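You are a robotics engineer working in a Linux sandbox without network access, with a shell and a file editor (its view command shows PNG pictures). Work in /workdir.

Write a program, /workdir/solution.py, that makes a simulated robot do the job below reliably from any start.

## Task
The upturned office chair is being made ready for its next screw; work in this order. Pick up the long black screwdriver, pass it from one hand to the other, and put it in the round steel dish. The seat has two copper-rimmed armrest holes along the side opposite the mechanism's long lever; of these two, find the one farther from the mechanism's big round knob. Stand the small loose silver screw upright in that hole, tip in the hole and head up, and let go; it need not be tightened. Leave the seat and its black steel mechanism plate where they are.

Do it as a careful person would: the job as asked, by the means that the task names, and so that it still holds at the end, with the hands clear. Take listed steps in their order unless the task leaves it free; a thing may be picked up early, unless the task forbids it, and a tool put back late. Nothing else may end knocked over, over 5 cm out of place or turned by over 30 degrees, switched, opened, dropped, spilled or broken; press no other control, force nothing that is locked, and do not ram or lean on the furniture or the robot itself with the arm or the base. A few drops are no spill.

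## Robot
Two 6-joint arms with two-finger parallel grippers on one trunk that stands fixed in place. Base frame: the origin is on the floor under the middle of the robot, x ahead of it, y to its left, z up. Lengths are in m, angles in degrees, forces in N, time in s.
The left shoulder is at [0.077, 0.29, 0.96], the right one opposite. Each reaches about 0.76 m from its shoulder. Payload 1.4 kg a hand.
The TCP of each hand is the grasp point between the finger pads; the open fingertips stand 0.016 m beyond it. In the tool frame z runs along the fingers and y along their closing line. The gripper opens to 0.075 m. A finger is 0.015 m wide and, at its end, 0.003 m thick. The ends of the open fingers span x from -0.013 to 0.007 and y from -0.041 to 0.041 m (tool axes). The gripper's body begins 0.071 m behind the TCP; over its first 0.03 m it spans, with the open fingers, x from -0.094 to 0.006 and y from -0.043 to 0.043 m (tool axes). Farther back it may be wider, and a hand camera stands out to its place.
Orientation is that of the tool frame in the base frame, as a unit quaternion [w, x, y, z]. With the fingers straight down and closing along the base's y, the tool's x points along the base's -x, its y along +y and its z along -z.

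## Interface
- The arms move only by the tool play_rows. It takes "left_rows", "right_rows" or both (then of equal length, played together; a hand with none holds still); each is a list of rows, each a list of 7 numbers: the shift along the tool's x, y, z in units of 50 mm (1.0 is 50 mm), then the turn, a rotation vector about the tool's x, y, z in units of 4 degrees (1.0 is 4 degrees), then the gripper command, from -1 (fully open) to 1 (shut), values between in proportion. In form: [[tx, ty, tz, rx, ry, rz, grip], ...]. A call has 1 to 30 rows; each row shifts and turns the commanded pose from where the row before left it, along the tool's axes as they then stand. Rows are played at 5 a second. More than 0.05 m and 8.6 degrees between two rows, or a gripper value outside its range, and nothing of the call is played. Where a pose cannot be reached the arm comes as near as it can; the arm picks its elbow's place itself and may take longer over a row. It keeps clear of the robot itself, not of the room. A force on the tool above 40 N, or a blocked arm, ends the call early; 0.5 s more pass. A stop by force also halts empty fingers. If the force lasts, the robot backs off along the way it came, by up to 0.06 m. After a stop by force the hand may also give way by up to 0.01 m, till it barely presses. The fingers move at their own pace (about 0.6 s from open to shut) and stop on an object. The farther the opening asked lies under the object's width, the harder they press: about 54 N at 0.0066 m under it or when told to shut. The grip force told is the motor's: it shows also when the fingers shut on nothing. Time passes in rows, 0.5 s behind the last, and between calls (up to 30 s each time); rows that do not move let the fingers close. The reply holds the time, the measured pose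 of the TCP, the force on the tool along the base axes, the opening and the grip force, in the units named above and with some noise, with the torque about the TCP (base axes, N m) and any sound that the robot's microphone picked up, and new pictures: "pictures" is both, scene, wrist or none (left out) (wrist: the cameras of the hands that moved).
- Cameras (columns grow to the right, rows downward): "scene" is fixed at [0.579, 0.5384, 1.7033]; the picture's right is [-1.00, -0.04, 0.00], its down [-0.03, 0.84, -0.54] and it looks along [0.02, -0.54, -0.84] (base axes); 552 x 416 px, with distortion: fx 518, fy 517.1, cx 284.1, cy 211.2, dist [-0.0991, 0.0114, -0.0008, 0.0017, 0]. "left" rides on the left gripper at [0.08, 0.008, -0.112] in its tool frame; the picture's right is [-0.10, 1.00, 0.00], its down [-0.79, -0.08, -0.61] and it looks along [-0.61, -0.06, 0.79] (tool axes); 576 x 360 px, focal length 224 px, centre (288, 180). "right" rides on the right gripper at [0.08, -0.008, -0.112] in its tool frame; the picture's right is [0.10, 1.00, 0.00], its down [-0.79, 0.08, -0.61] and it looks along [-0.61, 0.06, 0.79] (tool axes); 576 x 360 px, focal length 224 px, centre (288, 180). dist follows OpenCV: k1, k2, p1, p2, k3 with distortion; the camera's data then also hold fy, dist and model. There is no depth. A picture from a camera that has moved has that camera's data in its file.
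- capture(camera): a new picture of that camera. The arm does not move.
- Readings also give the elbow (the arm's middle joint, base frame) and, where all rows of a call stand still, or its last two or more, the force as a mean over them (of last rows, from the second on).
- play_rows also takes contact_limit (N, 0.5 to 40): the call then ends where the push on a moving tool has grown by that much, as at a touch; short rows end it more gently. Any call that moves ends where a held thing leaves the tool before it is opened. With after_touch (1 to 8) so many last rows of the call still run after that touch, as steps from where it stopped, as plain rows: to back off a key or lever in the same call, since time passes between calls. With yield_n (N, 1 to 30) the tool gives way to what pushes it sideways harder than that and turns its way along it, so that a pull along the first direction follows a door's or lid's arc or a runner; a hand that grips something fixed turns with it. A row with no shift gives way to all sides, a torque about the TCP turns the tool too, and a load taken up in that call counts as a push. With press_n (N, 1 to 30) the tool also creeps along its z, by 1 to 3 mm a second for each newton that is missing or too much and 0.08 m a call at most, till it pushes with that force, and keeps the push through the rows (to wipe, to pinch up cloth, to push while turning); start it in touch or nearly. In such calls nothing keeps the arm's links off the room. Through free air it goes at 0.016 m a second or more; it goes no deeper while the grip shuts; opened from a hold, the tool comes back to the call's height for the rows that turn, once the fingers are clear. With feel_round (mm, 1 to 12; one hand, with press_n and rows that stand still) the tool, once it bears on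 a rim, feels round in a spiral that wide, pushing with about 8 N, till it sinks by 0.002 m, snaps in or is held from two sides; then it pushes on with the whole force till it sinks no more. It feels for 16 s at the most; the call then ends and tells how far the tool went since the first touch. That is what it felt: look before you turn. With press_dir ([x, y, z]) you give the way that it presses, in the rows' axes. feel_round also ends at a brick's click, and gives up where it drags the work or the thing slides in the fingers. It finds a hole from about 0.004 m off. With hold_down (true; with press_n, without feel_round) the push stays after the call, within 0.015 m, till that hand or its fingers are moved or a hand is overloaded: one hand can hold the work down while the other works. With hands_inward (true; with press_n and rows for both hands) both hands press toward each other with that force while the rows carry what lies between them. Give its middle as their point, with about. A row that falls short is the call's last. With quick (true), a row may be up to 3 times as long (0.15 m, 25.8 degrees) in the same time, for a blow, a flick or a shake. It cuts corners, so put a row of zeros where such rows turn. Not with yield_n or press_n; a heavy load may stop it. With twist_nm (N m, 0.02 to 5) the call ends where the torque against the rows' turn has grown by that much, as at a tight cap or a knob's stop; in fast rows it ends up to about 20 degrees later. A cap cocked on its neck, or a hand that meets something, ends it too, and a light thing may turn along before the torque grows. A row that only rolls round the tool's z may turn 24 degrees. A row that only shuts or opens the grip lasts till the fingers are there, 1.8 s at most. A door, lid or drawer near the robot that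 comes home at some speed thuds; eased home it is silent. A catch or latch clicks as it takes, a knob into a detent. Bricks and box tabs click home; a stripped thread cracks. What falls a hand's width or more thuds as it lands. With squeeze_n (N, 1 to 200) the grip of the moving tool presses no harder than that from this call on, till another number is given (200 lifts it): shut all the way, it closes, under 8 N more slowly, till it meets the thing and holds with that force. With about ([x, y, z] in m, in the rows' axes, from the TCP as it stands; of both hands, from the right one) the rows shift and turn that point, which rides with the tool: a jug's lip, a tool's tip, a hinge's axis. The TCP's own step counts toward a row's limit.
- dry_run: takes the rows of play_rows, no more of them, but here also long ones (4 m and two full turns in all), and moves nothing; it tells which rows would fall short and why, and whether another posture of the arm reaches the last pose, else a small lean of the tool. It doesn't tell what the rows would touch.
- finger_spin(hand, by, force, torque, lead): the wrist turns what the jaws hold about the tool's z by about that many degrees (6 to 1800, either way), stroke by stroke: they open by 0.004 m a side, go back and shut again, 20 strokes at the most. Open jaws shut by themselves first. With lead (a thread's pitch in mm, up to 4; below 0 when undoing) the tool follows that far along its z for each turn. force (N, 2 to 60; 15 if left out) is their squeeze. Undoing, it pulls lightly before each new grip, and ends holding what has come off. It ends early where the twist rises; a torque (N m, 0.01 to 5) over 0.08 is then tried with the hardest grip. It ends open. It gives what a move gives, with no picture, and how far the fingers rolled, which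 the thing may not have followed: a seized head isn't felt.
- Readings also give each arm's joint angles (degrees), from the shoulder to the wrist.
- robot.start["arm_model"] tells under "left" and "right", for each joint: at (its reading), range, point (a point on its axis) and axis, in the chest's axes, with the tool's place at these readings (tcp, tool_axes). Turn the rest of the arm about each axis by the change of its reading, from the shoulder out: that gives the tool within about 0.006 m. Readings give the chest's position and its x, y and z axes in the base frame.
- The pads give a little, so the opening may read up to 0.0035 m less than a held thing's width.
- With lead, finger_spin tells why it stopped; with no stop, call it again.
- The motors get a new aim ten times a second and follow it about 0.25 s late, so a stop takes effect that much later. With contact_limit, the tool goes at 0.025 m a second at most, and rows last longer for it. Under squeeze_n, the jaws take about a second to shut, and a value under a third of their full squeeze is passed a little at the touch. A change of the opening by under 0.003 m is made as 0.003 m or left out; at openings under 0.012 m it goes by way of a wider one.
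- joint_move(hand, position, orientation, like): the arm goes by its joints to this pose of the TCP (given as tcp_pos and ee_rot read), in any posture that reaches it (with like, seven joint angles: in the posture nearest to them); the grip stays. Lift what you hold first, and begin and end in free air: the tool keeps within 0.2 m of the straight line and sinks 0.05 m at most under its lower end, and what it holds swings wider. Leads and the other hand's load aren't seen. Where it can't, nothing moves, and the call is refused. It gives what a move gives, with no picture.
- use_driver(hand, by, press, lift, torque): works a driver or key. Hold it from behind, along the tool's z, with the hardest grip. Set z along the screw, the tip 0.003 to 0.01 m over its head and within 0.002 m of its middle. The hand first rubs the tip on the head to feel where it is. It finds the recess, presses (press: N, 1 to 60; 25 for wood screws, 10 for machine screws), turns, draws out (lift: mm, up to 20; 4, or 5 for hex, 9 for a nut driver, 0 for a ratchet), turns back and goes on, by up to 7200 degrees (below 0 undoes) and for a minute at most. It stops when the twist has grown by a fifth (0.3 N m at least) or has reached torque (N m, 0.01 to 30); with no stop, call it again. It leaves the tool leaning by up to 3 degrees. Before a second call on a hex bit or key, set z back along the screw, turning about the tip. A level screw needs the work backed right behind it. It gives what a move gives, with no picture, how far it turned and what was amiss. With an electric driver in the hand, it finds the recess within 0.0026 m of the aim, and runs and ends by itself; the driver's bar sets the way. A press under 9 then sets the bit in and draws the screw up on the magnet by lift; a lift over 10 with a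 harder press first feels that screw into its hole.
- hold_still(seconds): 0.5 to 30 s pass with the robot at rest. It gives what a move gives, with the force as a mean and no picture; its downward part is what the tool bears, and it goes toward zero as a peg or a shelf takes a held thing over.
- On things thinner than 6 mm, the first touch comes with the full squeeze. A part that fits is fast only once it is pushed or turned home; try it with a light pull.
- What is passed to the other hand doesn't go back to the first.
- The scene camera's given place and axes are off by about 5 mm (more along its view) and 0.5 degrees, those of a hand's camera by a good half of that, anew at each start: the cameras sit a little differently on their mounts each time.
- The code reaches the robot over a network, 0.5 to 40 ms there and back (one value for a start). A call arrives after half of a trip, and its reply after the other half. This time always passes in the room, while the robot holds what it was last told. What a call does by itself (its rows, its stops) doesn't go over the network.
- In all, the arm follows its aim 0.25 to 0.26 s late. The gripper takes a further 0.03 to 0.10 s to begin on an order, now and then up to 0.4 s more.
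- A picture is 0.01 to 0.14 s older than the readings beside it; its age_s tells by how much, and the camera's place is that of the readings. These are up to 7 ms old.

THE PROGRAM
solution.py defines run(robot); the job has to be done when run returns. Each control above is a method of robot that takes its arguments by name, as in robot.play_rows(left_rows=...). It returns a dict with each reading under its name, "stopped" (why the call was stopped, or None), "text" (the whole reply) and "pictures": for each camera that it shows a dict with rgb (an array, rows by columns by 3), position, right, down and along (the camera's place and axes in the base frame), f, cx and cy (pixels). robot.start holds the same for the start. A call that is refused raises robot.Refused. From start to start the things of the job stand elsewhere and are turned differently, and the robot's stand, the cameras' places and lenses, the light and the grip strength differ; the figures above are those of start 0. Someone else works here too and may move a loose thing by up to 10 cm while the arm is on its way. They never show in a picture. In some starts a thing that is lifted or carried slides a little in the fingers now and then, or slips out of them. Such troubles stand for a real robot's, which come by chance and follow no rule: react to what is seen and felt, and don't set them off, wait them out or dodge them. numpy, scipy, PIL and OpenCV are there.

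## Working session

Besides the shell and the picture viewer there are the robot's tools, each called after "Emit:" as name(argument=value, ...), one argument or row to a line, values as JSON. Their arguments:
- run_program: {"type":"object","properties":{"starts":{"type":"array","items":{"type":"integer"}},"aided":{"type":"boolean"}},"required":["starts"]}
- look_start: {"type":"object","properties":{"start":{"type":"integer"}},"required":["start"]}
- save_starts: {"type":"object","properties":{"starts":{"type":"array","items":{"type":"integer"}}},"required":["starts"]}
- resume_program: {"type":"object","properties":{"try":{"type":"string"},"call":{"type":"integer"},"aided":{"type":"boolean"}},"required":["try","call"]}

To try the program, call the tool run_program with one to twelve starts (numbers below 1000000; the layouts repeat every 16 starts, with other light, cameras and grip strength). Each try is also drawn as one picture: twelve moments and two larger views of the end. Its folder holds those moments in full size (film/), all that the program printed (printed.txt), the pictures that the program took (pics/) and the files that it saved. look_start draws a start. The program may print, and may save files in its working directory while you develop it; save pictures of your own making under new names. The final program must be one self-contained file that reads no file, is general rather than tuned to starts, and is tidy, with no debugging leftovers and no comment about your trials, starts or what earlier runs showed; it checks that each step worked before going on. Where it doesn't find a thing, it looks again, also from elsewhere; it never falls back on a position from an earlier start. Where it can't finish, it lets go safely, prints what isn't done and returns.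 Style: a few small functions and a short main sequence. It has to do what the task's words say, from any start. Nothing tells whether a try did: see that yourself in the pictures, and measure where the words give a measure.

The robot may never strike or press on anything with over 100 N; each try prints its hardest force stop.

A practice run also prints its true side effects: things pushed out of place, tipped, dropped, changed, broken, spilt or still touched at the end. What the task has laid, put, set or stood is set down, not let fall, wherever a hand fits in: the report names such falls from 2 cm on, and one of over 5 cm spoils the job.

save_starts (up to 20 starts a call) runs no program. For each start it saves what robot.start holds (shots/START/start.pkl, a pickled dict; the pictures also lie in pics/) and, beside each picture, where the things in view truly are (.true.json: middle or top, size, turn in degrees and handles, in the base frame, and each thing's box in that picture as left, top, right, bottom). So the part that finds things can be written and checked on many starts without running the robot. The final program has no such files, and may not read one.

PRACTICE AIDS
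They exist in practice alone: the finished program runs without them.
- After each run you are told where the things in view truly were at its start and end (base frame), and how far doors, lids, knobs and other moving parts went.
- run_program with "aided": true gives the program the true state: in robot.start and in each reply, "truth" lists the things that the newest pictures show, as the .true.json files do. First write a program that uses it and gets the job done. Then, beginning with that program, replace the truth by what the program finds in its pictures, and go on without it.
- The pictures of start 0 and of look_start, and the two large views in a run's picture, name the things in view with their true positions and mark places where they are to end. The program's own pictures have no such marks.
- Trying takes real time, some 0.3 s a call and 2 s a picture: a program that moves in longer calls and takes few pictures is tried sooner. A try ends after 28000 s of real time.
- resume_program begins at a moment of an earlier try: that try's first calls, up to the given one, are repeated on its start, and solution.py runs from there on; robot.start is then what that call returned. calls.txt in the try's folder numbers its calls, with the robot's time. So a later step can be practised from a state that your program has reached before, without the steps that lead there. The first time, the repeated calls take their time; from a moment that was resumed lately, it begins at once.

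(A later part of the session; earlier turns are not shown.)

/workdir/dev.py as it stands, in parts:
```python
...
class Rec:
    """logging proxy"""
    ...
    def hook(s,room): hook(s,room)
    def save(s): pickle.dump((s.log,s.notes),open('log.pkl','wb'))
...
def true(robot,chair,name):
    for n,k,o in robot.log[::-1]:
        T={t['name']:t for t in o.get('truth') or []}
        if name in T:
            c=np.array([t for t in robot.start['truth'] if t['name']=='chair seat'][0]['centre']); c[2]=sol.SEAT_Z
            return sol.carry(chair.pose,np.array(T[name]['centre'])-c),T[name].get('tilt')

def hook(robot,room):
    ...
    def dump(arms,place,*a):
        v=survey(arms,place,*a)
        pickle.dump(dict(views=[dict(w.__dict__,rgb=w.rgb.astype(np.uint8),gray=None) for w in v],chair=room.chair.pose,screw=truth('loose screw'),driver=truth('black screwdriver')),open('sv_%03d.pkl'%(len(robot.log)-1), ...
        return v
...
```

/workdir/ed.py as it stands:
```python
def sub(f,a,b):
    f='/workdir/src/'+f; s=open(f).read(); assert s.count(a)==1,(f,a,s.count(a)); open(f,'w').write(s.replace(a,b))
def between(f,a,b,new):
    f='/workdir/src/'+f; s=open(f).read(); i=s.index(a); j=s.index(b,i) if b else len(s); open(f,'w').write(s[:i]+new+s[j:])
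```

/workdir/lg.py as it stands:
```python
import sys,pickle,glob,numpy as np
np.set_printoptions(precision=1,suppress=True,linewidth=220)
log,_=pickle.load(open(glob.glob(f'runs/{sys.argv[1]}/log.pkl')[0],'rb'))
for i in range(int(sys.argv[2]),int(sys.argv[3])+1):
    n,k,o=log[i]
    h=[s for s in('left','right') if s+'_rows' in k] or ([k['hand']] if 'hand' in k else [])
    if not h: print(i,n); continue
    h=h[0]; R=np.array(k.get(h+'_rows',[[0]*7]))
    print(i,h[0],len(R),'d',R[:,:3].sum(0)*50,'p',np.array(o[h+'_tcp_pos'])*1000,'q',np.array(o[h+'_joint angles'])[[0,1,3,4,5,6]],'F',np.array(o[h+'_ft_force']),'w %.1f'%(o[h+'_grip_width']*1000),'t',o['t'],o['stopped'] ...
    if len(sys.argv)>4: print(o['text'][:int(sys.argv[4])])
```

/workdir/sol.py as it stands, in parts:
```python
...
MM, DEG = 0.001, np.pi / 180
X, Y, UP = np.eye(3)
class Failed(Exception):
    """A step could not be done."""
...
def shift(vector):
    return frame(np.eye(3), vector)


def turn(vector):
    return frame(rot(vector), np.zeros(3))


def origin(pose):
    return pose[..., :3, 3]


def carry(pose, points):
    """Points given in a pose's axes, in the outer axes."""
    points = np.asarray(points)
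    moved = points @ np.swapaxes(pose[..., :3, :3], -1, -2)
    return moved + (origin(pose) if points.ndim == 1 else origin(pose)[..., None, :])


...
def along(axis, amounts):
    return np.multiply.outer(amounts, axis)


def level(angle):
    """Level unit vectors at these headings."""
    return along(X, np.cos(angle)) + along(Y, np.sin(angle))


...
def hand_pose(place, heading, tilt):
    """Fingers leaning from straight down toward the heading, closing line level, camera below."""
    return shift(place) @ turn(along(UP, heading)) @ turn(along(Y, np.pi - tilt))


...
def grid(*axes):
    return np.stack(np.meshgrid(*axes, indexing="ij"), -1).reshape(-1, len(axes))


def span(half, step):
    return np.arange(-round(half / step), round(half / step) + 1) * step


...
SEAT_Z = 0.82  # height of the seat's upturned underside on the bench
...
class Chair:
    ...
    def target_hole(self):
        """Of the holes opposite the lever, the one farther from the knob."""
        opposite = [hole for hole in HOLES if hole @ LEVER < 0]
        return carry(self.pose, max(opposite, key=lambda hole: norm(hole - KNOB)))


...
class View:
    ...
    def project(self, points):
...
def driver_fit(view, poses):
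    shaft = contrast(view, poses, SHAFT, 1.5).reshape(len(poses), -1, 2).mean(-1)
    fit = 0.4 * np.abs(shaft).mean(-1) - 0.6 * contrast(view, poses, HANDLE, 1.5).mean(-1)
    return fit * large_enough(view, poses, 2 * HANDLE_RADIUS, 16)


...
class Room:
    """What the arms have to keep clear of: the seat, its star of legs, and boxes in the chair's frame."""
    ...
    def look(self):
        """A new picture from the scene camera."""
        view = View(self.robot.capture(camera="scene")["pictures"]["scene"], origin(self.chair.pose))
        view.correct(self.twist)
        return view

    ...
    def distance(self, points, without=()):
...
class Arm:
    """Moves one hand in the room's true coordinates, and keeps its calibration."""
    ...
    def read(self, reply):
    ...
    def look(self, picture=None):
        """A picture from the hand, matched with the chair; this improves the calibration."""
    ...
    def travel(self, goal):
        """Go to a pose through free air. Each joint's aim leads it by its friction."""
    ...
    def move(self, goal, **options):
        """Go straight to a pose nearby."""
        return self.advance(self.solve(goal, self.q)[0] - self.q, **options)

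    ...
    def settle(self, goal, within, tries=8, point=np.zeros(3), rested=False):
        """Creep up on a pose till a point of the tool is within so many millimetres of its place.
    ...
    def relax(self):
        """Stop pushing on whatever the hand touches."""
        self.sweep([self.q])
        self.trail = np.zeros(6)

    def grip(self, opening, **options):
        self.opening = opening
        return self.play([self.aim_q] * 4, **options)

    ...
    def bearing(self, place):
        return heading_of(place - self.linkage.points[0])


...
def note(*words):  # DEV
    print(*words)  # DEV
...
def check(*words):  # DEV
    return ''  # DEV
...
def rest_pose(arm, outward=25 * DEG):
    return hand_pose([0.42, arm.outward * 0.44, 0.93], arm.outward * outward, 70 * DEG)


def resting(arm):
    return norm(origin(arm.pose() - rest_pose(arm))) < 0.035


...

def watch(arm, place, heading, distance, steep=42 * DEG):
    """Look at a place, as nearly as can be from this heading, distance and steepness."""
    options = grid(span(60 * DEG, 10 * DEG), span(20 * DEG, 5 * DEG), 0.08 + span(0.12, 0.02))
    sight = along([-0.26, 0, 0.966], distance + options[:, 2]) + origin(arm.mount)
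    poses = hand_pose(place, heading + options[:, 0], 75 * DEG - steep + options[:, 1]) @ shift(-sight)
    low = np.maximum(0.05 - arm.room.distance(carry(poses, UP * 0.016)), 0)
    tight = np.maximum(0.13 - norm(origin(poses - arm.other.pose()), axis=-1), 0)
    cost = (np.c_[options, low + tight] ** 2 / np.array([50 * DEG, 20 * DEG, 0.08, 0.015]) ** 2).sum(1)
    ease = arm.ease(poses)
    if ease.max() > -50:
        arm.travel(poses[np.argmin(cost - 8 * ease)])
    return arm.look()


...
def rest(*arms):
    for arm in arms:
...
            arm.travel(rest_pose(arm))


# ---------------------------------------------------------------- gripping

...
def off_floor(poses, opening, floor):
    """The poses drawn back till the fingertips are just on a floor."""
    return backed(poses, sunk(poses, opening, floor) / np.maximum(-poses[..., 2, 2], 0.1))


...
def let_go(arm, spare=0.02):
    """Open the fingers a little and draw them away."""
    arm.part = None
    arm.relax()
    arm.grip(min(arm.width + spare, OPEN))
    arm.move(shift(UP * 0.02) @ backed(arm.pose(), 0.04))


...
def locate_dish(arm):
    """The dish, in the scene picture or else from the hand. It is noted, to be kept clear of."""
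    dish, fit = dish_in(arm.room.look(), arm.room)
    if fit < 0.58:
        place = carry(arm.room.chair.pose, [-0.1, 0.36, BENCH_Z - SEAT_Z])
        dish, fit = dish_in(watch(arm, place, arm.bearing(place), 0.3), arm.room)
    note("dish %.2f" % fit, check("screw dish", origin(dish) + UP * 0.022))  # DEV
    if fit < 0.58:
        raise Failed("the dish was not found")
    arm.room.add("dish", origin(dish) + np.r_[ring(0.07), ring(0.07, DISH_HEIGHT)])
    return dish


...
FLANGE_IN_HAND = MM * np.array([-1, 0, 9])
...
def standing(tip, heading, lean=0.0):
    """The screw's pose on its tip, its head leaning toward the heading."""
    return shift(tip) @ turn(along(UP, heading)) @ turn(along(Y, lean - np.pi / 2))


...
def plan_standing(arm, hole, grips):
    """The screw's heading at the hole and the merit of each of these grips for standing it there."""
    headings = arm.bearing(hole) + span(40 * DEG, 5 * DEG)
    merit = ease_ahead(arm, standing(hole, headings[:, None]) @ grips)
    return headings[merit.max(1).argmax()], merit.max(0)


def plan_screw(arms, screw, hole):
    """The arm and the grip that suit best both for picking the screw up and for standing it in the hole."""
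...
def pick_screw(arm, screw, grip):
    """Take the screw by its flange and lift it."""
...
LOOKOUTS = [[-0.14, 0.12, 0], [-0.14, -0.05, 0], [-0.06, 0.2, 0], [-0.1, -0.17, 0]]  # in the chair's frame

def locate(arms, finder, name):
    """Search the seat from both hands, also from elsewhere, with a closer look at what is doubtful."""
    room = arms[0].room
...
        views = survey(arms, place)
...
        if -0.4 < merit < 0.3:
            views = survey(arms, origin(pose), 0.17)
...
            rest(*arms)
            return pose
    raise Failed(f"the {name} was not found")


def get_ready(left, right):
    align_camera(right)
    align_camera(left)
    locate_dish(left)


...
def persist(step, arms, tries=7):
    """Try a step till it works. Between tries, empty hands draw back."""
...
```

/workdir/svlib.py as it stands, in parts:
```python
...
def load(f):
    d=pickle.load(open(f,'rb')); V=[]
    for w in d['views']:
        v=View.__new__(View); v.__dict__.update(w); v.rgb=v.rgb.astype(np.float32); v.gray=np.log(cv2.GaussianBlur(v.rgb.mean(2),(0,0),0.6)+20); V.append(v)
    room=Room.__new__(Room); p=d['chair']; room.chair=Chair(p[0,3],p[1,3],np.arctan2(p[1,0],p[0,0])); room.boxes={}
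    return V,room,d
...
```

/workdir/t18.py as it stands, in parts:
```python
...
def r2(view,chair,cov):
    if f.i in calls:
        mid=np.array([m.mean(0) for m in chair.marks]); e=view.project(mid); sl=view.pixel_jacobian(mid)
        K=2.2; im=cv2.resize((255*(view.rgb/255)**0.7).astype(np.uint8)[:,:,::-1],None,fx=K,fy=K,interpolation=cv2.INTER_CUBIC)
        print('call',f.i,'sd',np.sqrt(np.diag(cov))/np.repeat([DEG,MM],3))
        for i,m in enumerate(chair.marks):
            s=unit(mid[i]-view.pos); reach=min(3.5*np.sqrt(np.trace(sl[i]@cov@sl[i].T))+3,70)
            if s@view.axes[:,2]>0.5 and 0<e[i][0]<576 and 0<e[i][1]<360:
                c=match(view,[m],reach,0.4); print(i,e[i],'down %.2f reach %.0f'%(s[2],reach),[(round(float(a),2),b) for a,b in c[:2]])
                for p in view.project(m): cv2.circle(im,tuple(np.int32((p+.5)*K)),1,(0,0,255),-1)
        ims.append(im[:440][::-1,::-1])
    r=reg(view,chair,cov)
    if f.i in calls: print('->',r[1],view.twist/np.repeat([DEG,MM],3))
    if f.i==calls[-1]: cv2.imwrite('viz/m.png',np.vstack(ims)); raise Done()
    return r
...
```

```bash
cd /workdir; for s in 146 149; do sed -n '/=== DROP 0/,$p' runs/030_start$s/notes.txt | cut -c1-170; echo; done
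```

```text
[57] === DROP 0
[62] standing 1.15 err [ 0.4 -1.4  0.3] tilt 0
[62] screw -0.86 1.15 -0.00 [15, 6] err [ 0.4 -1.4  0.3] tilt 0
[64] plan right merit [-0.93, -0.03] tilt 50
[67] refit 0.99 5 err [ 0.2 -1.2  0.3] tilt 0
[69] refit 0.94 4 err [-0.1 -0.8 -0.1] tilt 0
[74] gripped 0.0115 off [-0.1  0.7  0.2] elbow 59
[82] === RECOVER 0
[87] standing -0.20 err [-22.3  50.3   5.3] tilt 77
[87] screw -0.91 -0.20 0.12 [14, 8] err [ 4.5  1.7 -0. ] tilt 77
[92] standing -0.14 err [3.  2.  5.3] tilt 77
[92] screw -0.64 -0.14 0.07 [10, 6] err [ 1.9 59.  -0. ] tilt 77
[94] plan left merit [-15.57, -28.99] tilt 58
[97] refit 0.39 6 err [ 0.1 57.3 -0. ] tilt 77
[99] refit 0.31 5 err [-0.1 57.6 -0.2] tilt 77
[99] FAILED the screw is no longer where it was
[109] standing -0.25 err [-20.3  51.4   5.3] tilt 77
[109] screw -0.92 -0.25 0.01 [14, 8] err [ 5.3  0.9 -0. ] tilt 77
[114] standing -0.23 err [2.6 1.9 5.3] tilt 77
[114] screw -0.60 -0.23 0.12 [11, 6] err [ 2.1 58.8 -0. ] tilt 77
[116] plan left merit [-15.45, -28.76] tilt 58
[119] refit 0.41 6 err [ 5.5 59.6 -0. ] tilt 77
[121] refit 0.44 7 err [ 7.6 59.8 -0.4] tilt 77
[129] gripped 0.0 off [-2.1 -5.9  2.6] elbow 82
[129] FAILED the left hand missed the screw
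[139] standing -0.18 err [-20.9  51.7   5.3] tilt 77
[139] screw -0.96 -0.18 0.10 [11, 7] err [ 5.3  1.4 -0. ] tilt 77
[144] standing -0.13 err [3.7 3.2 5.3] tilt 77
[144] screw -0.65 -0.13 0.06 [10, 7] err [ 1.5 59.1 -0. ] tilt 77
[146] plan left merit [-15.62, -28.67] tilt 58
[149] refit 0.40 6 err [ 0.1 57.2 -0. ] tilt 77
[151] refit 0.45 6 err [ 1.6 58.  -0.3] tilt 77
[157] gripped 0.0 off [-0.9 -3.9  3.2] elbow 82
[157] FAILED the left hand missed the screw
[167] standing -0.17 err [-19.9  51.5   5.3] tilt 77
[167] screw -0.61 -0.17 -0.00 [12, 7] err [ 3.5 -1.6 -0. ] tilt 77
[172] standing -0.28 err [3.3 2.2 5.3] tilt 77
[172] screw -0.64 -0.28 0.14 [12, 7] err [ 3.3 -2.3 -0. ] tilt 77
[174] plan left merit [-6.57, -36.32] tilt 64
[174] FAILED the left hand cannot reach where it has to go

[59] === DROP 0
[64] standing 1.05 err [ 0.2 -0.8  0.3] tilt 0
[64] screw -0.75 1.05 0.18 [10, 8] err [ 0.2 -0.8  0.3] tilt 0
[66] plan right merit [-0.99, -0.25] tilt 58
[68] refit 0.74 3 err [-1.1 -3.   0.3] tilt 0
[71] refit 0.74 3 err [-1.7 -2.4  0. ] tilt 0
[82] gripped 0.0115 off [-0.  -0.1  0.6] elbow 54
[90] === RECOVER 0
[95] standing -0.35 err [47.5 59.3  5.3] tilt 77
[95] screw -0.93 -0.35 -0.07 [11, 7] err [-60.3  36.4  -0. ] tilt 77
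[100] standing -0.18 err [-64.9  33.4   5.3] tilt 77
[100] screw -0.71 -0.18 -0.11 [7, 7] err [ 0.7 -2.3 -0. ] tilt 77
[101] SHORT None ['row 11 (row 11: the arm would meet the other arm; short by 0.018 m and 2.0 degrees)']
[105] standing -0.33 err [-88.8 -81.5   5.3] tilt 77
[105] screw -0.50 -0.33 -0.28 [11, 10] err [ 143.5 -449.6   -0. ] tilt 77
[109] standing -0.57 err [-80.3 -83.    5.3] tilt 77
[109] screw -0.70 -0.57 -0.16 [11, 3] err [  96.4 -291.1   -0. ] tilt 77
[114] standing -0.34 err [-51.4  44.5   5.3] tilt 77
[114] screw -0.76 -0.34 -0.05 [11, 7] err [ 3.7 -1.9 -0. ] tilt 77
[119] standing -0.25 err [-62.9  33.2   5.3] tilt 77
[119] screw -0.71 -0.25 -0.13 [11, 8] err [ 3.1 -3.3 -0. ] tilt 77
[123] standing -0.43 err [-73.8 -48.2   5.3] tilt 77
[123] screw -0.81 -0.43 -0.26 [10, 5] err [136.6  60.2  -0. ] tilt 77
[128] standing -0.40 err [-17.6  63.7   5.3] tilt 77
[128] screw -0.77 -0.40 -0.25 [14, 6] err [139.8  61.2  -0. ] tilt 77
[128] FAILED the screw was not found
[142] standing -0.42 err [-79.2 -63.9   5.3] tilt 77
[142] screw -0.76 -0.42 -0.28 [11, 7] err [159.5  58.   -0. ] tilt 77
[147] standing -0.35 err [111.4  59.    5.3] tilt 77
[147] screw -0.78 -0.35 -0.30 [12, 2] err [150.6  63.9  -0. ] tilt 77
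[148] SHORT None ['row 15 (row 15: the arm would meet the other arm; short by 0.018 m and 1.0 degrees)']
[149] left TIGHT [14.5 14.3 14.1 13.9 13.8 12.8 11.3  9.8  8.3  6.8  5.3  3.9  2.4  1.   1.   0.3 -0.4 -1.2 -1.9 -2.6 -3.3 -4.  -4.7 -5.4 -6.1 -6.8 -7.5 -8.2]
[150] SHORT None ['row 1 (row 1: the arm would meet the other arm; short by 0.012 m and 1.0 degrees)']
[151] left TIGHT [14.7 14.5 14.4 14.2 14.1 14.  13.3 12.3 11.3 10.3  9.3  8.3  7.3  6.4  6.4  5.2  4.   2.9  1.7  0.6 -0.6 -1.7 -2.8 -3.9 -5.  -6.  -7.1 -8.2]
[152] SHORT None ['row 1 (row 1: the arm would meet the other arm; short by 0.011 m and 1.0 degrees)']
[154] SHORT None ['row 1 (row 1: the arm would meet the other arm; short by 0.004 m and 0.0 degrees)']
[155] right TIGHT [-13.4  -7.5  -1.5   4.5  10.5  16.6  22.7  28.8  35.   33.8  29.7  24.9  16.8   8.8   8.8  14.4  19.8  25.1  30.2  31.4  29.   27.7  24.8  21.7  20.   
[156] SHORT None ['row 2 (row 2: the arm would meet the other arm; short by 0.011 m and 1.0 degrees)']
[157] right TIGHT [-11.5  -6.4  -1.3   3.8   9.   14.2  19.4  24.6  27.4  29.2  31.3  33.4  26.5  19.6  19.6  24.2  28.6  32.9  30.7  27.8  25.9  22.6  19.6  17.7  17.   
[158] SHORT None ['row 2 (row 2: the arm would meet the other arm; short by 0.01 m and 1.0 degrees)']
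[159] FAILED the right hand cannot reach where it has to go
[162] SHORT None ['row 1 (row 1: the arm would meet the other arm; short by 0.01 m and 0.0 degrees)']
[163] SHORT None ['row 2 (row 2: the arm would meet the other arm; short by 0.007 m and 1.0 degrees)']
[165] SHORT None ['row 2 (row 2: the arm would meet the other arm; short by 0.007 m and 1.0 degrees)']
[167] SHORT None ['row 2 (row 2: the arm would meet the other arm; short by 0.007 m and 1.0 degrees)']
[168] FAILED the left hand cannot reach where it has to go
[171] SHORT None ['row 1 (row 1: the arm would meet the other arm; short by 0.009 m and 0.0 degrees)']
[172] SHORT None ['row 2 (row 2: the arm would meet the other arm; short by 0.007 m and 1.0 degrees)']
[174] SHORT None ['row 2 (row 2: the arm would meet the other arm; short by 0.007 m and 1.0 degrees)']
[176] SHORT None ['row 2 (row 2: the arm would meet the other arm; short by 0.006 m and 1.0 degrees)']
[177] FAILED the left hand cannot reach where it has to go
```

```bash
cd /workdir; cat > t24.py <<'E'
import sys; from svlib import *
rows=[]
for f in sys.argv[1:]:
    V,room,d=load(f); c=d['screw'][0]; row=[]
    for v in V:
        p=v.project(c); half=int(0.024*v.focal[0]/norm(c-v.pos))
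        im=cv2.resize(cv2.getRectSubPix((255*(v.rgb/255)**0.8).astype(np.uint8),(2*half+1,)*2,tuple(map(float,p))),(240,240),interpolation=cv2.INTER_CUBIC)
        if hasattr(v,'side'): im=im[::-1,::-1].copy()
        cv2.putText(im,'%s %.2f'%(f[-7:-4],norm(c-v.pos)),(2,11),0,0.4,(255,255,0)); row.append(im[:,:,::-1])
    rows.append(np.hstack(row))
rows+=[rows[0]*0]*(len(rows)%2)
cv2.imwrite('viz/m.png',np.vstack([np.hstack(rows[i:i+2]) for i in range(0,len(rows),2)]))
E
python3 t24.py runs/030_start146/sv_0{62,87,92}.pkl runs/030_start146/sv_172.pkl runs/030_start149/sv_{064,095,114,119}.pkl
```

```text
(no output)
```

View /workdir/viz/m.png

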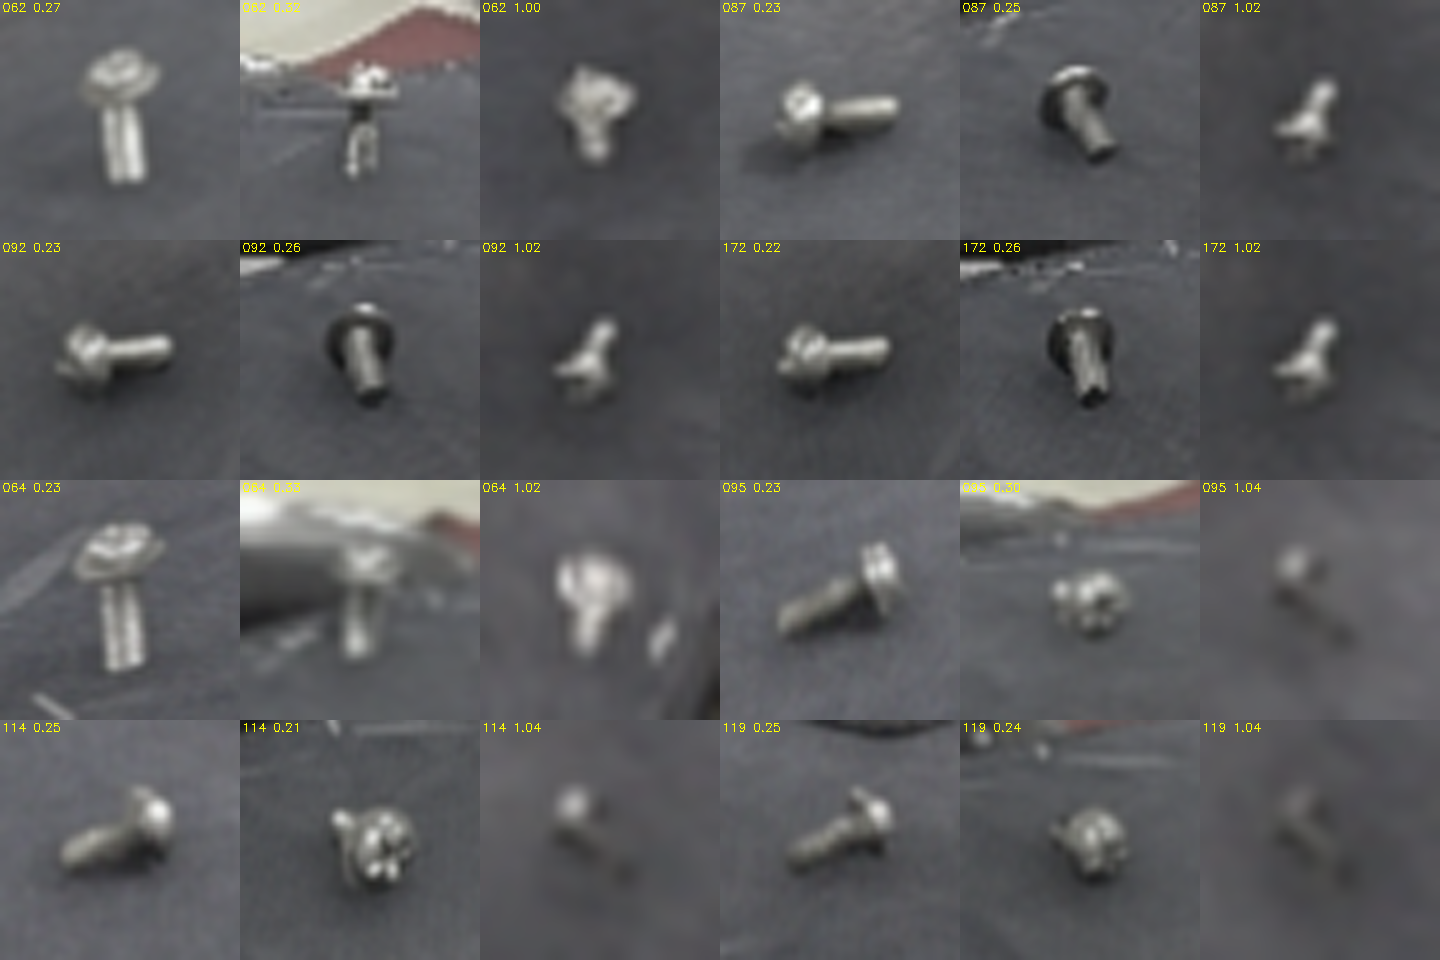

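```bash
cd /workdir; python3 - <<'E'
import pickle,glob
log=pickle.load(open('runs/030_start146/log.pkl','rb'))[0]
print([t for t in log[87][2]['truth'] if t['name']=='loose screw'])
for f in sorted(glob.glob('sv/*.pkl')+glob.glob('runs/*/sv_*.pkl')):
    d=pickle.load(open(f,'rb'))
    if d['screw'] and d['screw'][1]>40: print(f,(d['screw'][0]*1000).round(),end='; ')
E
```

```text
[{'name': 'loose screw', 'centre': [0.618, -0.101, 0.825], 'size': [0.013, 0.013, 0.021], 'yaw': -20.0, 'tilt': 77, 'foot_top_z': [0.815, 0.835]}]
runs/028_start107/sv_105.pkl [704.  -7. 825.]; runs/028_start107/sv_110.pkl [704.  -7. 825.]; runs/028_start107/sv_115.pkl [704.  -7. 825.]; runs/028_start107/sv_134.pkl [704.  -7. 825.]; runs/028_start107/sv_149.pkl [704.  -7. 825.]; runs/028_start107/sv_164.pkl [704.  -7. 825.]; runs/028_start107/sv_169.pkl [704.  -7. 825.]; runs/030_start146/sv_087.pkl [611. -94. 825.]; runs/030_start146/sv_092.pkl [611. -94. 825.]; runs/030_start146/sv_109.pkl [611. -94. 825.]; runs/030_start146/sv_114.pkl [611. -94. 825.]; runs/030_start146/sv_139.pkl [611. -94. 825.]; runs/030_start146/sv_144.pkl [611. -94. 825.]; runs/030_start146/sv_167.pkl [611. -94. 825.]; runs/030_start146/sv_172.pkl [611. -94. 825.]; runs/030_start149/sv_095.pkl [705. -34. 825.]; runs/030_start149/sv_100.pkl [705. -34. 825.]; runs/030_start149/sv_105.pkl [705. -34. 825.]; runs/030_start149/sv_109.pkl [705. -34. 825.]; runs/030_start149/sv_114.pkl [705. -34. 825.]; runs/030_start149/sv_119.pkl [705. -34. 825.]; runs/030_start149/sv_123.pkl [705. -34. 825.]; runs/030_start149/sv_128.pkl [705. -34. 825.]; runs/030_start149/sv_142.pkl [705. -34. 825.]; runs/030_start149/sv_147.pkl [705. -34. 825.]; sv/027_start5_062.pkl [701.  33. 825.]; sv/027_start5_079.pkl [701.  33. 825.]; sv/027_start5_094.pkl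 [701.  33. 825.]; sv/027_start5_111.pkl [701.  33. 825.]; sv/027_start5_186.pkl [ 650. -115.  825.]; 
```

```bash
cd /workdir; python3 - <<'E'
from ed import *
between('f_look.py',"def watch(arm","# ---------------------------------------------------------------- gripping",'''def rest(arm):
    if not resting(arm):
        arm.travel(rest_pose(arm))


def watch(arm, place):
    """Look at a place from about 0.25 m, slanting down and inward as far as the arm allows."""
    options = grid(span(60 * DEG, 10 * DEG), span(20 * DEG, 5 * DEG), 0.08 + span(0.12, 0.02))
    sight = along([-0.26, 0, 0.966], 0.25 + options[:, 2]) + origin(arm.mount)
    headings = arm.bearing(place) - arm.outward * 15 * DEG + options[:, 0]
    poses = hand_pose(place, headings, 33 * DEG + options[:, 1]) @ shift(-sight)
    low = np.maximum(0.05 - arm.room.distance(carry(poses, UP * 0.016)), 0)
    cost = (np.c_[options, low] ** 2 / np.array([50 * DEG, 20 * DEG, 0.08, 0.015]) ** 2).sum(1)
    ease = arm.ease(poses)
    if ease.max() > -50:
        arm.travel(poses[np.argmin(cost - 8 * ease)])
    return arm.look()


def survey(arms, place):
    """Views of a place from one hand after the other, and then from the scene camera."""
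    views = []
    for arm in sorted(arms, key=resting):
        views.append(watch(arm, place))
        rest(arm)
    return views + [arms[0].room.look()]


''')
sub('g_driver.py',"watch(arm, place, arm.bearing(place), 0.3)","watch(arm, place)")
between('i_main.py',"def locate(arms","def get_ready",'''def locate(arms, finder, name):
    """Search the seat from both hands, and if need be again from elsewhere."""
    room = arms[0].room
    for place in carry(room.chair.pose, LOOKOUTS):
        views = survey(arms, place)  # DEV
        pose, merit = finder(views, room)
        if name == "screwdriver": note("driver %.2f" % merit, [round(float(driver_fit(v, pose[None])[0]), 2) for v in views], check("black screwdriver", carry(pose, X * 0.093)))  # DEV
        if merit > 0:
            return pose
    raise Failed(f"the {name} was not found")


'''.replace("survey(arms, place)  # DEV","survey(arms, place)"))
E
python3 build.py
cat > datadriver.py <<'E'
import sys,shutil,pickle; sys.path.insert(0,'/workdir')
import dev, sol
from sol import *
PLACES=[[-.117,.197],[-.085,.211],[-.136,.2],[-.104,.195],[-.15,.06],[-.16,.15],[-.153,.17],[-.077,.163],[-.181,.17],[-.06,.196],[-.19,.06],[-.18,.11]]
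def body(robot):
    room=Room(robot); robot.hook(room)
    arms=left,right=Arm(robot,'left',room),Arm(robot,'right',room); left.other,right.other=right,left
    for s in get_ready,pass_driver,stow_driver: persist(s,arms)
    rng=np.random.default_rng(int(abs(robot.start['left_tcp_pos'][0])*1e4))
    screw=locate(arms,screw_in,'screw'); arm,grip=plan_screw(arms,screw,room.chair.target_hole()); pick_screw(arm,screw,grip)
    p=carry(room.chair.pose,[-.14,.16,0.0]); h=plan_standing(arm,p,inv(arm.held)[None])[0]
    arm.travel(standing(p+UP*0.03,h)@inv(arm.held))
    arm.move(shift(p+UP*0.016)@turn(level(rng.uniform(0,7))*12*DEG)@standing(np.zeros(3),h)@inv(arm.held))
    let_go(arm); rest(arm)
    def best(arms,c,lift):
        hs,ts=grid(np.arange(0,360,10)*DEG,np.arange(-40,41,10)*DEG).T
        P=off_floor(hand_pose(c,hs,ts)@shift(-FLANGE_IN_HAND),0.034,SEAT_Z+MM)
        m=np.array([np.minimum(a.ease(P),a.ease(shift(UP*.06)@P)) for a in arms])-(ts/.9)**2+rng.uniform(0,1,len(P))
        i,k=np.unravel_index(m.argmax(),m.shape); return arms[i],shift(UP*lift)@P[k]
    for cycle in range(7):
        sol.survey(arms,carry(room.chair.pose,LOOKOUTS[0]))
        c,tilt=dev.true(robot,room.chair,'loose screw'); sol.note('at',c*1000,tilt)
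        if c[2]<0.81: break
        arm,P=best(arms,c,0); arm.opening=0.034; arm.travel(shift(UP*.06)@P); v=[arm.look()]
        arm.settle(shift(UP*.025)@P,2.5,4); v.append(arm.look())
        pickle.dump(dict(views=[dict(w.__dict__,rgb=w.rgb.astype(np.uint8),gray=None) for w in v],chair=room.chair.pose,screw=(c,tilt)),open('near_%03d.pkl'%(len(robot.log)-1),'wb'))
        arm.settle(P,2,5); arm.grip(0,squeeze_n=10); arm.grip(0,squeeze_n=200); sol.note('width',arm.width); arm.relax(); arm.move(shift(UP*.05)@arm.pose())
        Q=best([arm],carry(room.chair.pose,[*PLACES[rng.integers(len(PLACES))],0.005]),0.008)[1]
        arm.travel(shift(UP*.04)@Q); arm.move(Q); let_go(arm); rest(arm)
def run(robot):
    shutil.copy('/workdir/sol.py','sol.py')
    robot=dev.Rec(robot)
    try: body(robot)
    except Failed as e: print('gave up',e)
    finally: robot.save()
E
cp datadriver.py solution.py
```

```text
(no output)
```

Emit:
run_program(
  starts=[145,147,152,158],
  aided=true,
)

```text
start 145: the program ran to its end; ended at 262 s after 126 calls; force stops 0; side effects: screw is still touched; picture: runs/031_start145/film.png
truly, at the start (base frame, m): black screwdriver middle [0.651, -0.18, 0.831], turned -84.0 degrees; screw dish middle [0.709, 0.132, 0.772], turned 85.0 degrees; loose screw middle [0.573, -0.111, 0.83], turned 112.0 degrees; chair seat middle [0.793, -0.23, 0.788], turned -90.0 degrees; chair mechanism middle [0.786, -0.219, 0.84], turned -90.0 degrees; castor socket middle [0.438, -0.166, 1.229], turned to -0.0 degrees (shut 0.0, open 360.0)
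truly, at the end (base frame, m): black screwdriver middle [0.671, 0.14, 0.791], turned -17.0 degrees; screw dish middle [0.709, 0.132, 0.772], turned 85.0 degrees; loose screw middle [0.635, -0.06, 0.881], turned 118.0 degrees; leverless-side knobless-end armrest nut middle [0.599, -0.132, 0.819], turned -90.0 degrees; chair seat middle [0.793, -0.23, 0.788], turned -90.0 degrees; chair mechanism middle [0.786, -0.219, 0.84], turned -90.0 degrees; leverless-side knobless-end plate screw middle [0.711, -0.114, 0.824], turned 90.0 degrees; tilt housing middle [0.785, -0.238, 0.877], turned to -0.0 degrees (shut 0.0, open 12.0); lever-side knobless-end plate screw middle [0.861, -0.114, 0.818], turned -91.0 degrees; tilt lock middle [0.836, -0.212, 0.852], slid to 0.0 (shut 0.0, open 0.012); leverless-side knob-end plate screw middle [0.711, -0.324, 0.824], turned 90.0 degrees; tilt tension knob middle [0.783, -0.297, 0.912], turned to 720.0 degrees (shut 0.0, open 1800.0); gas lift middle [0.783, -0.211, 1.113], slid to 0.0699 (shut 0.0, open 0.1); star base middle [0.783, -0.211, 1.191], turned to 40.0 degrees (shut 0.0, open 360.0); castor socket middle [0.72, 0.131, 1.229], turned to -0.0 degrees (shut 0.0, open 360.0); castor socket middle [0.438, -0.166, 1.229], turned to -0.0 degrees (shut 0.0, open 360.0)
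truly, parts that move: castor socket turns from 0 (shut) to 360 (open) degrees: -0 at the start, -0 to -0 on the way, -0 at the end; tilt tension knob turns from 0 (shut) to 1800 (open) degrees: 720 at the start, 720 to 720 on the way, 720 at the end; tilt housing turns from 0 (shut) to 12 (open) degrees: -0 at the start, -0 to -0 on the way, -0 at the end; tilt lock slides from 0 (shut) to 12 (open) mm: 0 at the start, 0 to 0 on the way, 0 at the end; gas lift slides from 0 (shut) to 100 (open) mm: 70 at the start, 69.9 to 70 on the way, 69.9 at the end; castor socket turns from 0 (shut) to 360 (open) degrees: -0 at the start, -0 to -0 on the way, -0 at the end; star base turns from 0 (shut) to 360 (open) degrees: 40 at the start, 40 to 40 on the way, 40 at the end; castor socket turns from 0 (shut) to 360 (open) degrees: -0 at the start, -0 to -0 on the way, -0 at the end
gave up the right hand cannot reach where it has to go

start 147: the program ran to its end; ended at 274 s after 131 calls; force stops 0; side effects: screw is still touched; picture: runs/031_start147/film.png
truly, at the start (base frame, m): black screwdriver middle [0.651, -0.23, 0.831], turned -84.0 degrees; screw dish middle [0.676, 0.076, 0.772], turned 8.0 degrees; loose screw middle [0.708, -0.069, 0.83], turned -165.0 degrees; chair seat middle [0.793, -0.28, 0.788], turned -90.0 degrees; chair mechanism middle [0.786, -0.269, 0.84], turned -90.0 degrees; castor socket middle [0.438, -0.216, 1.229], turned to -0.0 degrees (shut 0.0, open 360.0)
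truly, at the end (base frame, m): black screwdriver middle [0.636, 0.087, 0.791], turned -21.0 degrees; screw dish middle [0.677, 0.076, 0.772], turned 8.0 degrees; loose screw middle [0.65, -0.124, 0.876], turned -147.0 degrees; chair seat middle [0.793, -0.28, 0.788], turned -90.0 degrees; chair mechanism middle [0.786, -0.269, 0.84], turned -90.0 degrees; leverless-side knobless-end plate screw middle [0.711, -0.164, 0.824], turned 90.0 degrees; tilt housing middle [0.785, -0.288, 0.877], turned to -0.0 degrees (shut 0.0, open 12.0); lever-side knobless-end plate screw middle [0.861, -0.164, 0.818], turned -91.0 degrees; tilt tension knob middle [0.783, -0.347, 0.912], turned to 720.0 degrees (shut 0.0, open 1800.0); gas lift middle [0.783, -0.261, 1.113], slid to 0.0699 (shut 0.0, open 0.1); lever-side knob-end plate screw middle [0.861, -0.374, 0.818], turned -91.0 degrees; star base middle [0.783, -0.261, 1.191], turned to 40.0 degrees (shut 0.0, open 360.0); height lever middle [1.007, -0.288, 0.852], turned to -0.0 degrees (shut 0.0, open 7.0); castor socket middle [0.438, -0.216, 1.229], turned to -0.0 degrees (shut 0.0, open 360.0); castor socket middle [0.72, 0.081, 1.229], turned to -0.0 degrees (shut 0.0, open 360.0); cream curtain cloth middle [0.813, 0.45, 0.751], its own corners [[0.551, 0.65, 0.714], [0.544, 0.279, 0.744], [1.069, 0.29, 0.751], [1.093, 0.654, 0.75]], 99% lying open
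truly, parts that move: castor socket turns from 0 (shut) to 360 (open) degrees: -0 at the start, -0 to -0 on the way, -0 at the end; castor socket turns from 0 (shut) to 360 (open) degrees: -0 at the start, -0 to -0 on the way, -0 at the end; tilt tension knob turns from 0 (shut) to 1800 (open) degrees: 720 at the start, 720 to 720 on the way, 720 at the end; castor socket turns from 0 (shut) to 360 (open) degrees: -0 at the start, -0 to -0 on the way, -0 at the end; tilt housing turns from 0 (shut) to 12 (open) degrees: -0 at the start, -0 to -0 on the way, -0 at the end; gas lift slides from 0 (shut) to 100 (open) mm: 70 at the start, 69.9 to 70 on the way, 69.9 at the end; castor socket turns from 0 (shut) to 360 (open) degrees: -0 at the start, -0 to -0 on the way, -0 at the end; star base turns from 0 (shut) to 360 (open) degrees: 40 at the start, 40 to 40 on the way, 40 at the end
STOP call 24 play_rows stopped in row 5 (right hand): the held thing left the tool; the commanded pose is now the measured one
gave up the right hand cannot reach where it has to go

start 152: the program ran to its end; ended at 252 s after 116 calls; force stops 0; side effects: none; picture: runs/031_start152/film.png
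truly, at the start (base frame, m): black screwdriver middle [0.601, -0.13, 0.831], turned -84.0 degrees; screw dish middle [0.598, 0.183, 0.772], turned -172.0 degrees; loose screw middle [0.695, 0.016, 0.83], turned 56.0 degrees; chair seat middle [0.743, -0.18, 0.788], turned -90.0 degrees; chair mechanism middle [0.736, -0.169, 0.84], turned -90.0 degrees; castor socket middle [0.388, -0.116, 1.229], turned to -0.0 degrees (shut 0.0, open 360.0); castor socket middle [0.583, -0.475, 1.229], turned to -0.0 degrees (shut 0.0, open 360.0); castor socket middle [0.67, 0.181, 1.229], turned to -0.0 degrees (shut 0.0, open 360.0); leverless-side knobless-end plate screw middle [0.661, -0.064, 0.824], turned 90.0 degrees
truly, at the end (base frame, m): black screwdriver middle [0.558, 0.189, 0.792], turned -11.0 degrees; screw dish middle [0.599, 0.183, 0.772], turned -172.0 degrees; loose screw middle [0.647, -0.02, 0.825], turned 78.0 degrees; leverless-side knobless-end armrest nut middle [0.55, -0.082, 0.819], turned -90.0 degrees; chair seat middle [0.743, -0.18, 0.788], turned -90.0 degrees; chair mechanism middle [0.736, -0.169, 0.84], turned -90.0 degrees; leverless-side knob-end plate screw middle [0.661, -0.274, 0.824], turned 90.0 degrees; castor socket middle [0.583, -0.475, 1.229], turned to -0.0 degrees (shut 0.0, open 360.0); tilt tension knob middle [0.733, -0.247, 0.912], turned to 720.0 degrees (shut 0.0, open 1800.0); leatherette sheet middle [0.753, 0.374, 0.75], its own corners [[0.481, 0.55, 0.738], [0.529, 0.182, 0.75], [1.01, 0.192, 0.75], [1.03, 0.57, 0.75]], 100% lying open; cream curtain cloth middle [0.763, 0.55, 0.751], its own corners [[0.5, 0.75, 0.714], [0.494, 0.379, 0.745], [1.019, 0.39, 0.751], [1.043, 0.755, 0.75]], 99% lying open; tilt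 housing middle [0.735, -0.188, 0.877], turned to -0.0 degrees (shut 0.0, open 12.0); castor socket middle [0.388, -0.116, 1.229], turned to -0.0 degrees (shut 0.0, open 360.0)
truly, parts that move: castor socket turns from 0 (shut) to 360 (open) degrees: -0 at the start, -0 to -0 on the way, -0 at the end; castor socket turns from 0 (shut) to 360 (open) degrees: -0 at the start, -0 to -0 on the way, -0 at the end; castor socket turns from 0 (shut) to 360 (open) degrees: -0 at the start, -0 to -0 on the way, -0 at the end; tilt tension knob turns from 0 (shut) to 1800 (open) degrees: 720 at the start, 720 to 720 on the way, 720 at the end; tilt housing turns from 0 (shut) to 12 (open) degrees: -0 at the start, -0 to -0 on the way, -0 at the end; tilt lock slides from 0 (shut) to 12 (open) mm: 0 at the start, 0 to 0 on the way, 0 at the end; gas lift slides from 0 (shut) to 100 (open) mm: 70 at the start, 69.9 to 70 on the way, 69.9 at the end; star base turns from 0 (shut) to 360 (open) degrees: 40 at the start, 40 to 40 on the way, 40 at the end
STOP call 102 play_rows stopped in row 5 (right hand): the held thing left the tool; the commanded pose is now the measured one
gave up the left hand cannot reach where it has to go

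start 158: the program ran to its end; ended at 215 s after 103 calls; force stops 0; side effects: screw is still touched; picture: runs/031_start158/film.png
truly, at the start (base frame, m): black screwdriver middle [0.601, -0.18, 0.831], turned -84.0 degrees; screw dish middle [0.725, 0.13, 0.772], turned -90.0 degrees; loose screw middle [0.562, -0.013, 0.83], turned -94.0 degrees; chair seat middle [0.743, -0.23, 0.788], turned -90.0 degrees; chair mechanism middle [0.736, -0.219, 0.84], turned -90.0 degrees; castor socket middle [0.388, -0.166, 1.229], turned to -0.0 degrees (shut 0.0, open 360.0)
truly, at the end (base frame, m): black screwdriver middle [0.691, 0.14, 0.791], turned -18.0 degrees; screw dish middle [0.726, 0.13, 0.772], turned -90.0 degrees; loose screw middle [0.603, -0.076, 0.873], turned -91.0 degrees; leverless-side knobless-end armrest nut middle [0.549, -0.132, 0.819], turned -90.0 degrees; chair seat middle [0.743, -0.23, 0.788], turned -90.0 degrees; chair mechanism middle [0.736, -0.219, 0.84], turned -90.0 degrees; leverless-side knobless-end plate screw middle [0.661, -0.114, 0.824], turned 90.0 degrees; tilt housing middle [0.735, -0.238, 0.877], turned to -0.0 degrees (shut 0.0, open 12.0); lever-side knobless-end plate screw middle [0.811, -0.114, 0.818], turned -91.0 degrees; tilt lock middle [0.786, -0.212, 0.852], slid to 0.0 (shut 0.0, open 0.012); tilt tension knob middle [0.733, -0.297, 0.912], turned to 720.0 degrees (shut 0.0, open 1800.0); leverless-side knob-end plate screw middle [0.661, -0.324, 0.824], turned 90.0 degrees; gas lift middle [0.733, -0.211, 1.113], slid to 0.0699 (shut 0.0, open 0.1); star base middle [0.733, -0.211, 1.191], turned to 40.0 degrees (shut 0.0, open 360.0); cream curtain cloth middle [0.763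, 0.5, 0.751], its own corners [[0.501, 0.7, 0.714], [0.494, 0.329, 0.744], [1.019, 0.34, 0.751], [1.043, 0.704, 0.75]], 99% lying open; leatherette sheet middle [0.753, 0.324, 0.75], its own corners [[0.482, 0.5, 0.738], [0.529, 0.132, 0.751], [1.01, 0.142, 0.75], [1.03, 0.52, 0.75]], 100% lying open
truly, parts that move: castor socket turns from 0 (shut) to 360 (open) degrees: -0 at the start, -0 to -0 on the way, -0 at the end; tilt tension knob turns from 0 (shut) to 1800 (open) degrees: 720 at the start, 720 to 720 on the way, 720 at the end; tilt housing turns from 0 (shut) to 12 (open) degrees: -0 at the start, -0 to -0 on the way, -0 at the end; gas lift slides from 0 (shut) to 100 (open) mm: 70 at the start, 69.9 to 70 on the way, 69.9 at the end; tilt lock slides from 0 (shut) to 12 (open) mm: 0 at the start, 0 to 0 on the way, 0 at the end; castor socket turns from 0 (shut) to 360 (open) degrees: -0 at the start, -0 to -0 on the way, -0 at the end; star base turns from 0 (shut) to 360 (open) degrees: 40 at the start, 40 to 40 on the way, 40 at the end; castor socket turns from 0 (shut) to 360 (open) degrees: -0 at the start, -0 to -0 on the way, -0 at the end
gave up the right hand cannot reach where it has to go
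```

```bash
cd /workdir; for s in 145 147 152 158; do grep -E "FAILED|SHORT|TIGHT|\] at |width|gripped" runs/031_start$s/notes.txt | cut -c1-150; echo; done; python3 lg.py 031_start152 96 104 | cut -c1-220
```

```text
[20] gripped 0.0332 off [0.3 2.7 1.3] elbow 55
[38] taker width 0.0048 [-1.  -1.   0.5]
[74] gripped 0.0116 off [ 0.3  0.7 -0.2] elbow 99
[89] at [649.4 -69.4 830. ] 0
[98] width 0.0112
[113] at [633.3 -58.5 830. ] 0
[124] width 0.0116

[22] gripped 0.0331 off [1.3 4.5 1.8] elbow 45
[24] SHORT stopped in row 5 (right hand): the held thing left the tool; the commanded pose is now the measured one []
[24] FAILED the screwdriver slipped out of the right hand
[44] gripped 0.0328 off [0.9 3.  0.1] elbow 57
[47] right TIGHT [ 12.4   8.2   4.2   3.6  10.8   9.1  20.9  35.7  41.7  54.8  70.7 106.1 124.5 103.3 103.3 120.6 117.5 102.   78.7  63.8  54.4  42.7 
[60] taker width 0.0051 [ 1.2 -0.2 -0.6]
[105] gripped 0.0117 off [-1.1 -1.   1.9] elbow 37
[120] at [ 660. -129.  825.] 77
[129] width 0.0031

[24] gripped 0.0326 off [ 3.6 -1.2 -2.3] elbow 43
[40] taker width 0.005 [-0.7 -1.1 -0.3]
[76] gripped 0.0115 off [-0.4 -0.9  1.1] elbow 55
[91] at [608.6 -22.5 825. ] 77
[100] width 0.0197
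[102] SHORT stopped in row 5 (right hand): the held thing left the tool; the commanded pose is now the measured one []
[116] at [649.8 -13.  825. ] 77

[24] gripped 0.0328 off [ 4.1 -1.  -2.5] elbow 43
[39] taker width 0.0051 [ 0.2 -0.9  0. ]
[78] gripped 0.0117 off [ 0.3 -0.4  0.3] elbow 89
[93] at [ 586.7 -101.4  825. ] 77
[101] width 0.0109

96 r 3 d [7.8 1.1 5.7] p [598.5 -31.6 861.7] q [ 30.   58.1  50.6  35.8 108.8  23.8] F [2.8 1.4 0.6] w 33.8 t 202.9 
97 r 1 d [0. 0. 0.] p [598.5 -31.6 861.7] q [ 30.   58.1  50.6  35.8 108.8  23.8] F [3.3 1.6 1.5] w 33.8 t 203.6 
98 r 4 d [25.2  1.9 25.3] p [597.9 -30.3 837.5] q [ 30.2  59.7  52.8  32.4 108.9  23.7] F [-3.4 -2.3  0.5] w 33.8 t 204.9 
99 r 4 d [0. 0. 0.] p [598.8 -29.8 837.4] q [ 30.2  59.8  52.9  31.9 108.9  23.6] F [-0.2 -1.3  0.8] w 20.2 t 207.3 
100 r 4 d [0. 0. 0.] p [598.8 -29.8 837.4] q [ 30.2  59.7  52.9  31.9 108.9  23.6] F [1.4 0.6 1.6] w 19.7 t 208.6 
101 r 3 d [-8.8 -2.8 -3.9] p [599.9 -31.3 837.7] q [ 30.   59.7  52.9  31.9 108.9  23.6] F [-1.3  0.1 -0.4] w 19.7 t 209.7 
102 r 5 d [-40.6   0.1 -46.9] p [599.7 -32.2 889.4] q [ 29.9  58.2  44.   42.3 108.9  23.6] F [-0.3 -0.7 -0.5] w 0.0 t 211.7 stopped in row 5 (right hand): the held thing left the tool; the commanded pose is now the meas
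103 r 5 d [  9.   23.5 -14.2] p [583.1 -13.1 883.6] q [ 31.4  54.4  52.6  36.2 103.7  16.4] F [5.9 2.9 0.2] w 0.0 t 213.8 
104 r 5 d [40.4  0.9 43. ] p [582.  -12.  843.4] q [ 31.4  56.1  58.5  28.7 103.3  15.8] F [-7.8 -5.9  0.3] w 0.0 t 215.3 
```

```bash
cd /workdir; python3 - <<'E'
s=open('datadriver.py').read()
s=s.replace("""        hs,ts=grid(np.arange(0,360,10)*DEG,np.arange(-40,41,10)*DEG).T
""","""        hs,ts=grid(np.arange(0,360,10)*DEG,np.arange(-60,61,10)*DEG).T
""").replace("return arms[i],shift(UP*lift)@P[k]","return arms[i],shift(UP*lift)@P[k],m.max()")
s=s.replace("arm,P=best(arms,c,0);","arm,P,_=best(arms,c,0);")
s=s.replace("""        Q=best([arm],carry(room.chair.pose,[*PLACES[rng.integers(len(PLACES))],0.005]),0.008)[1]
""","""        Q=max([best([arm],carry(room.chair.pose,[*PLACES[k],0.005]),0.012) for k in rng.permutation(len(PLACES))[:5]],key=lambda b:b[2])[1]
""")
s=s.replace("arm.travel(shift(UP*.04)@Q); arm.move(Q);","arm.travel(shift(UP*.04)@Q); arm.move(shift(origin(Q))@turn(level(rng.uniform(0,7))*10*DEG)@shift(-origin(Q))@Q);")
open('datadriver.py','w').write(s)
E
cp datadriver.py solution.py
```

```text
(no output)
```

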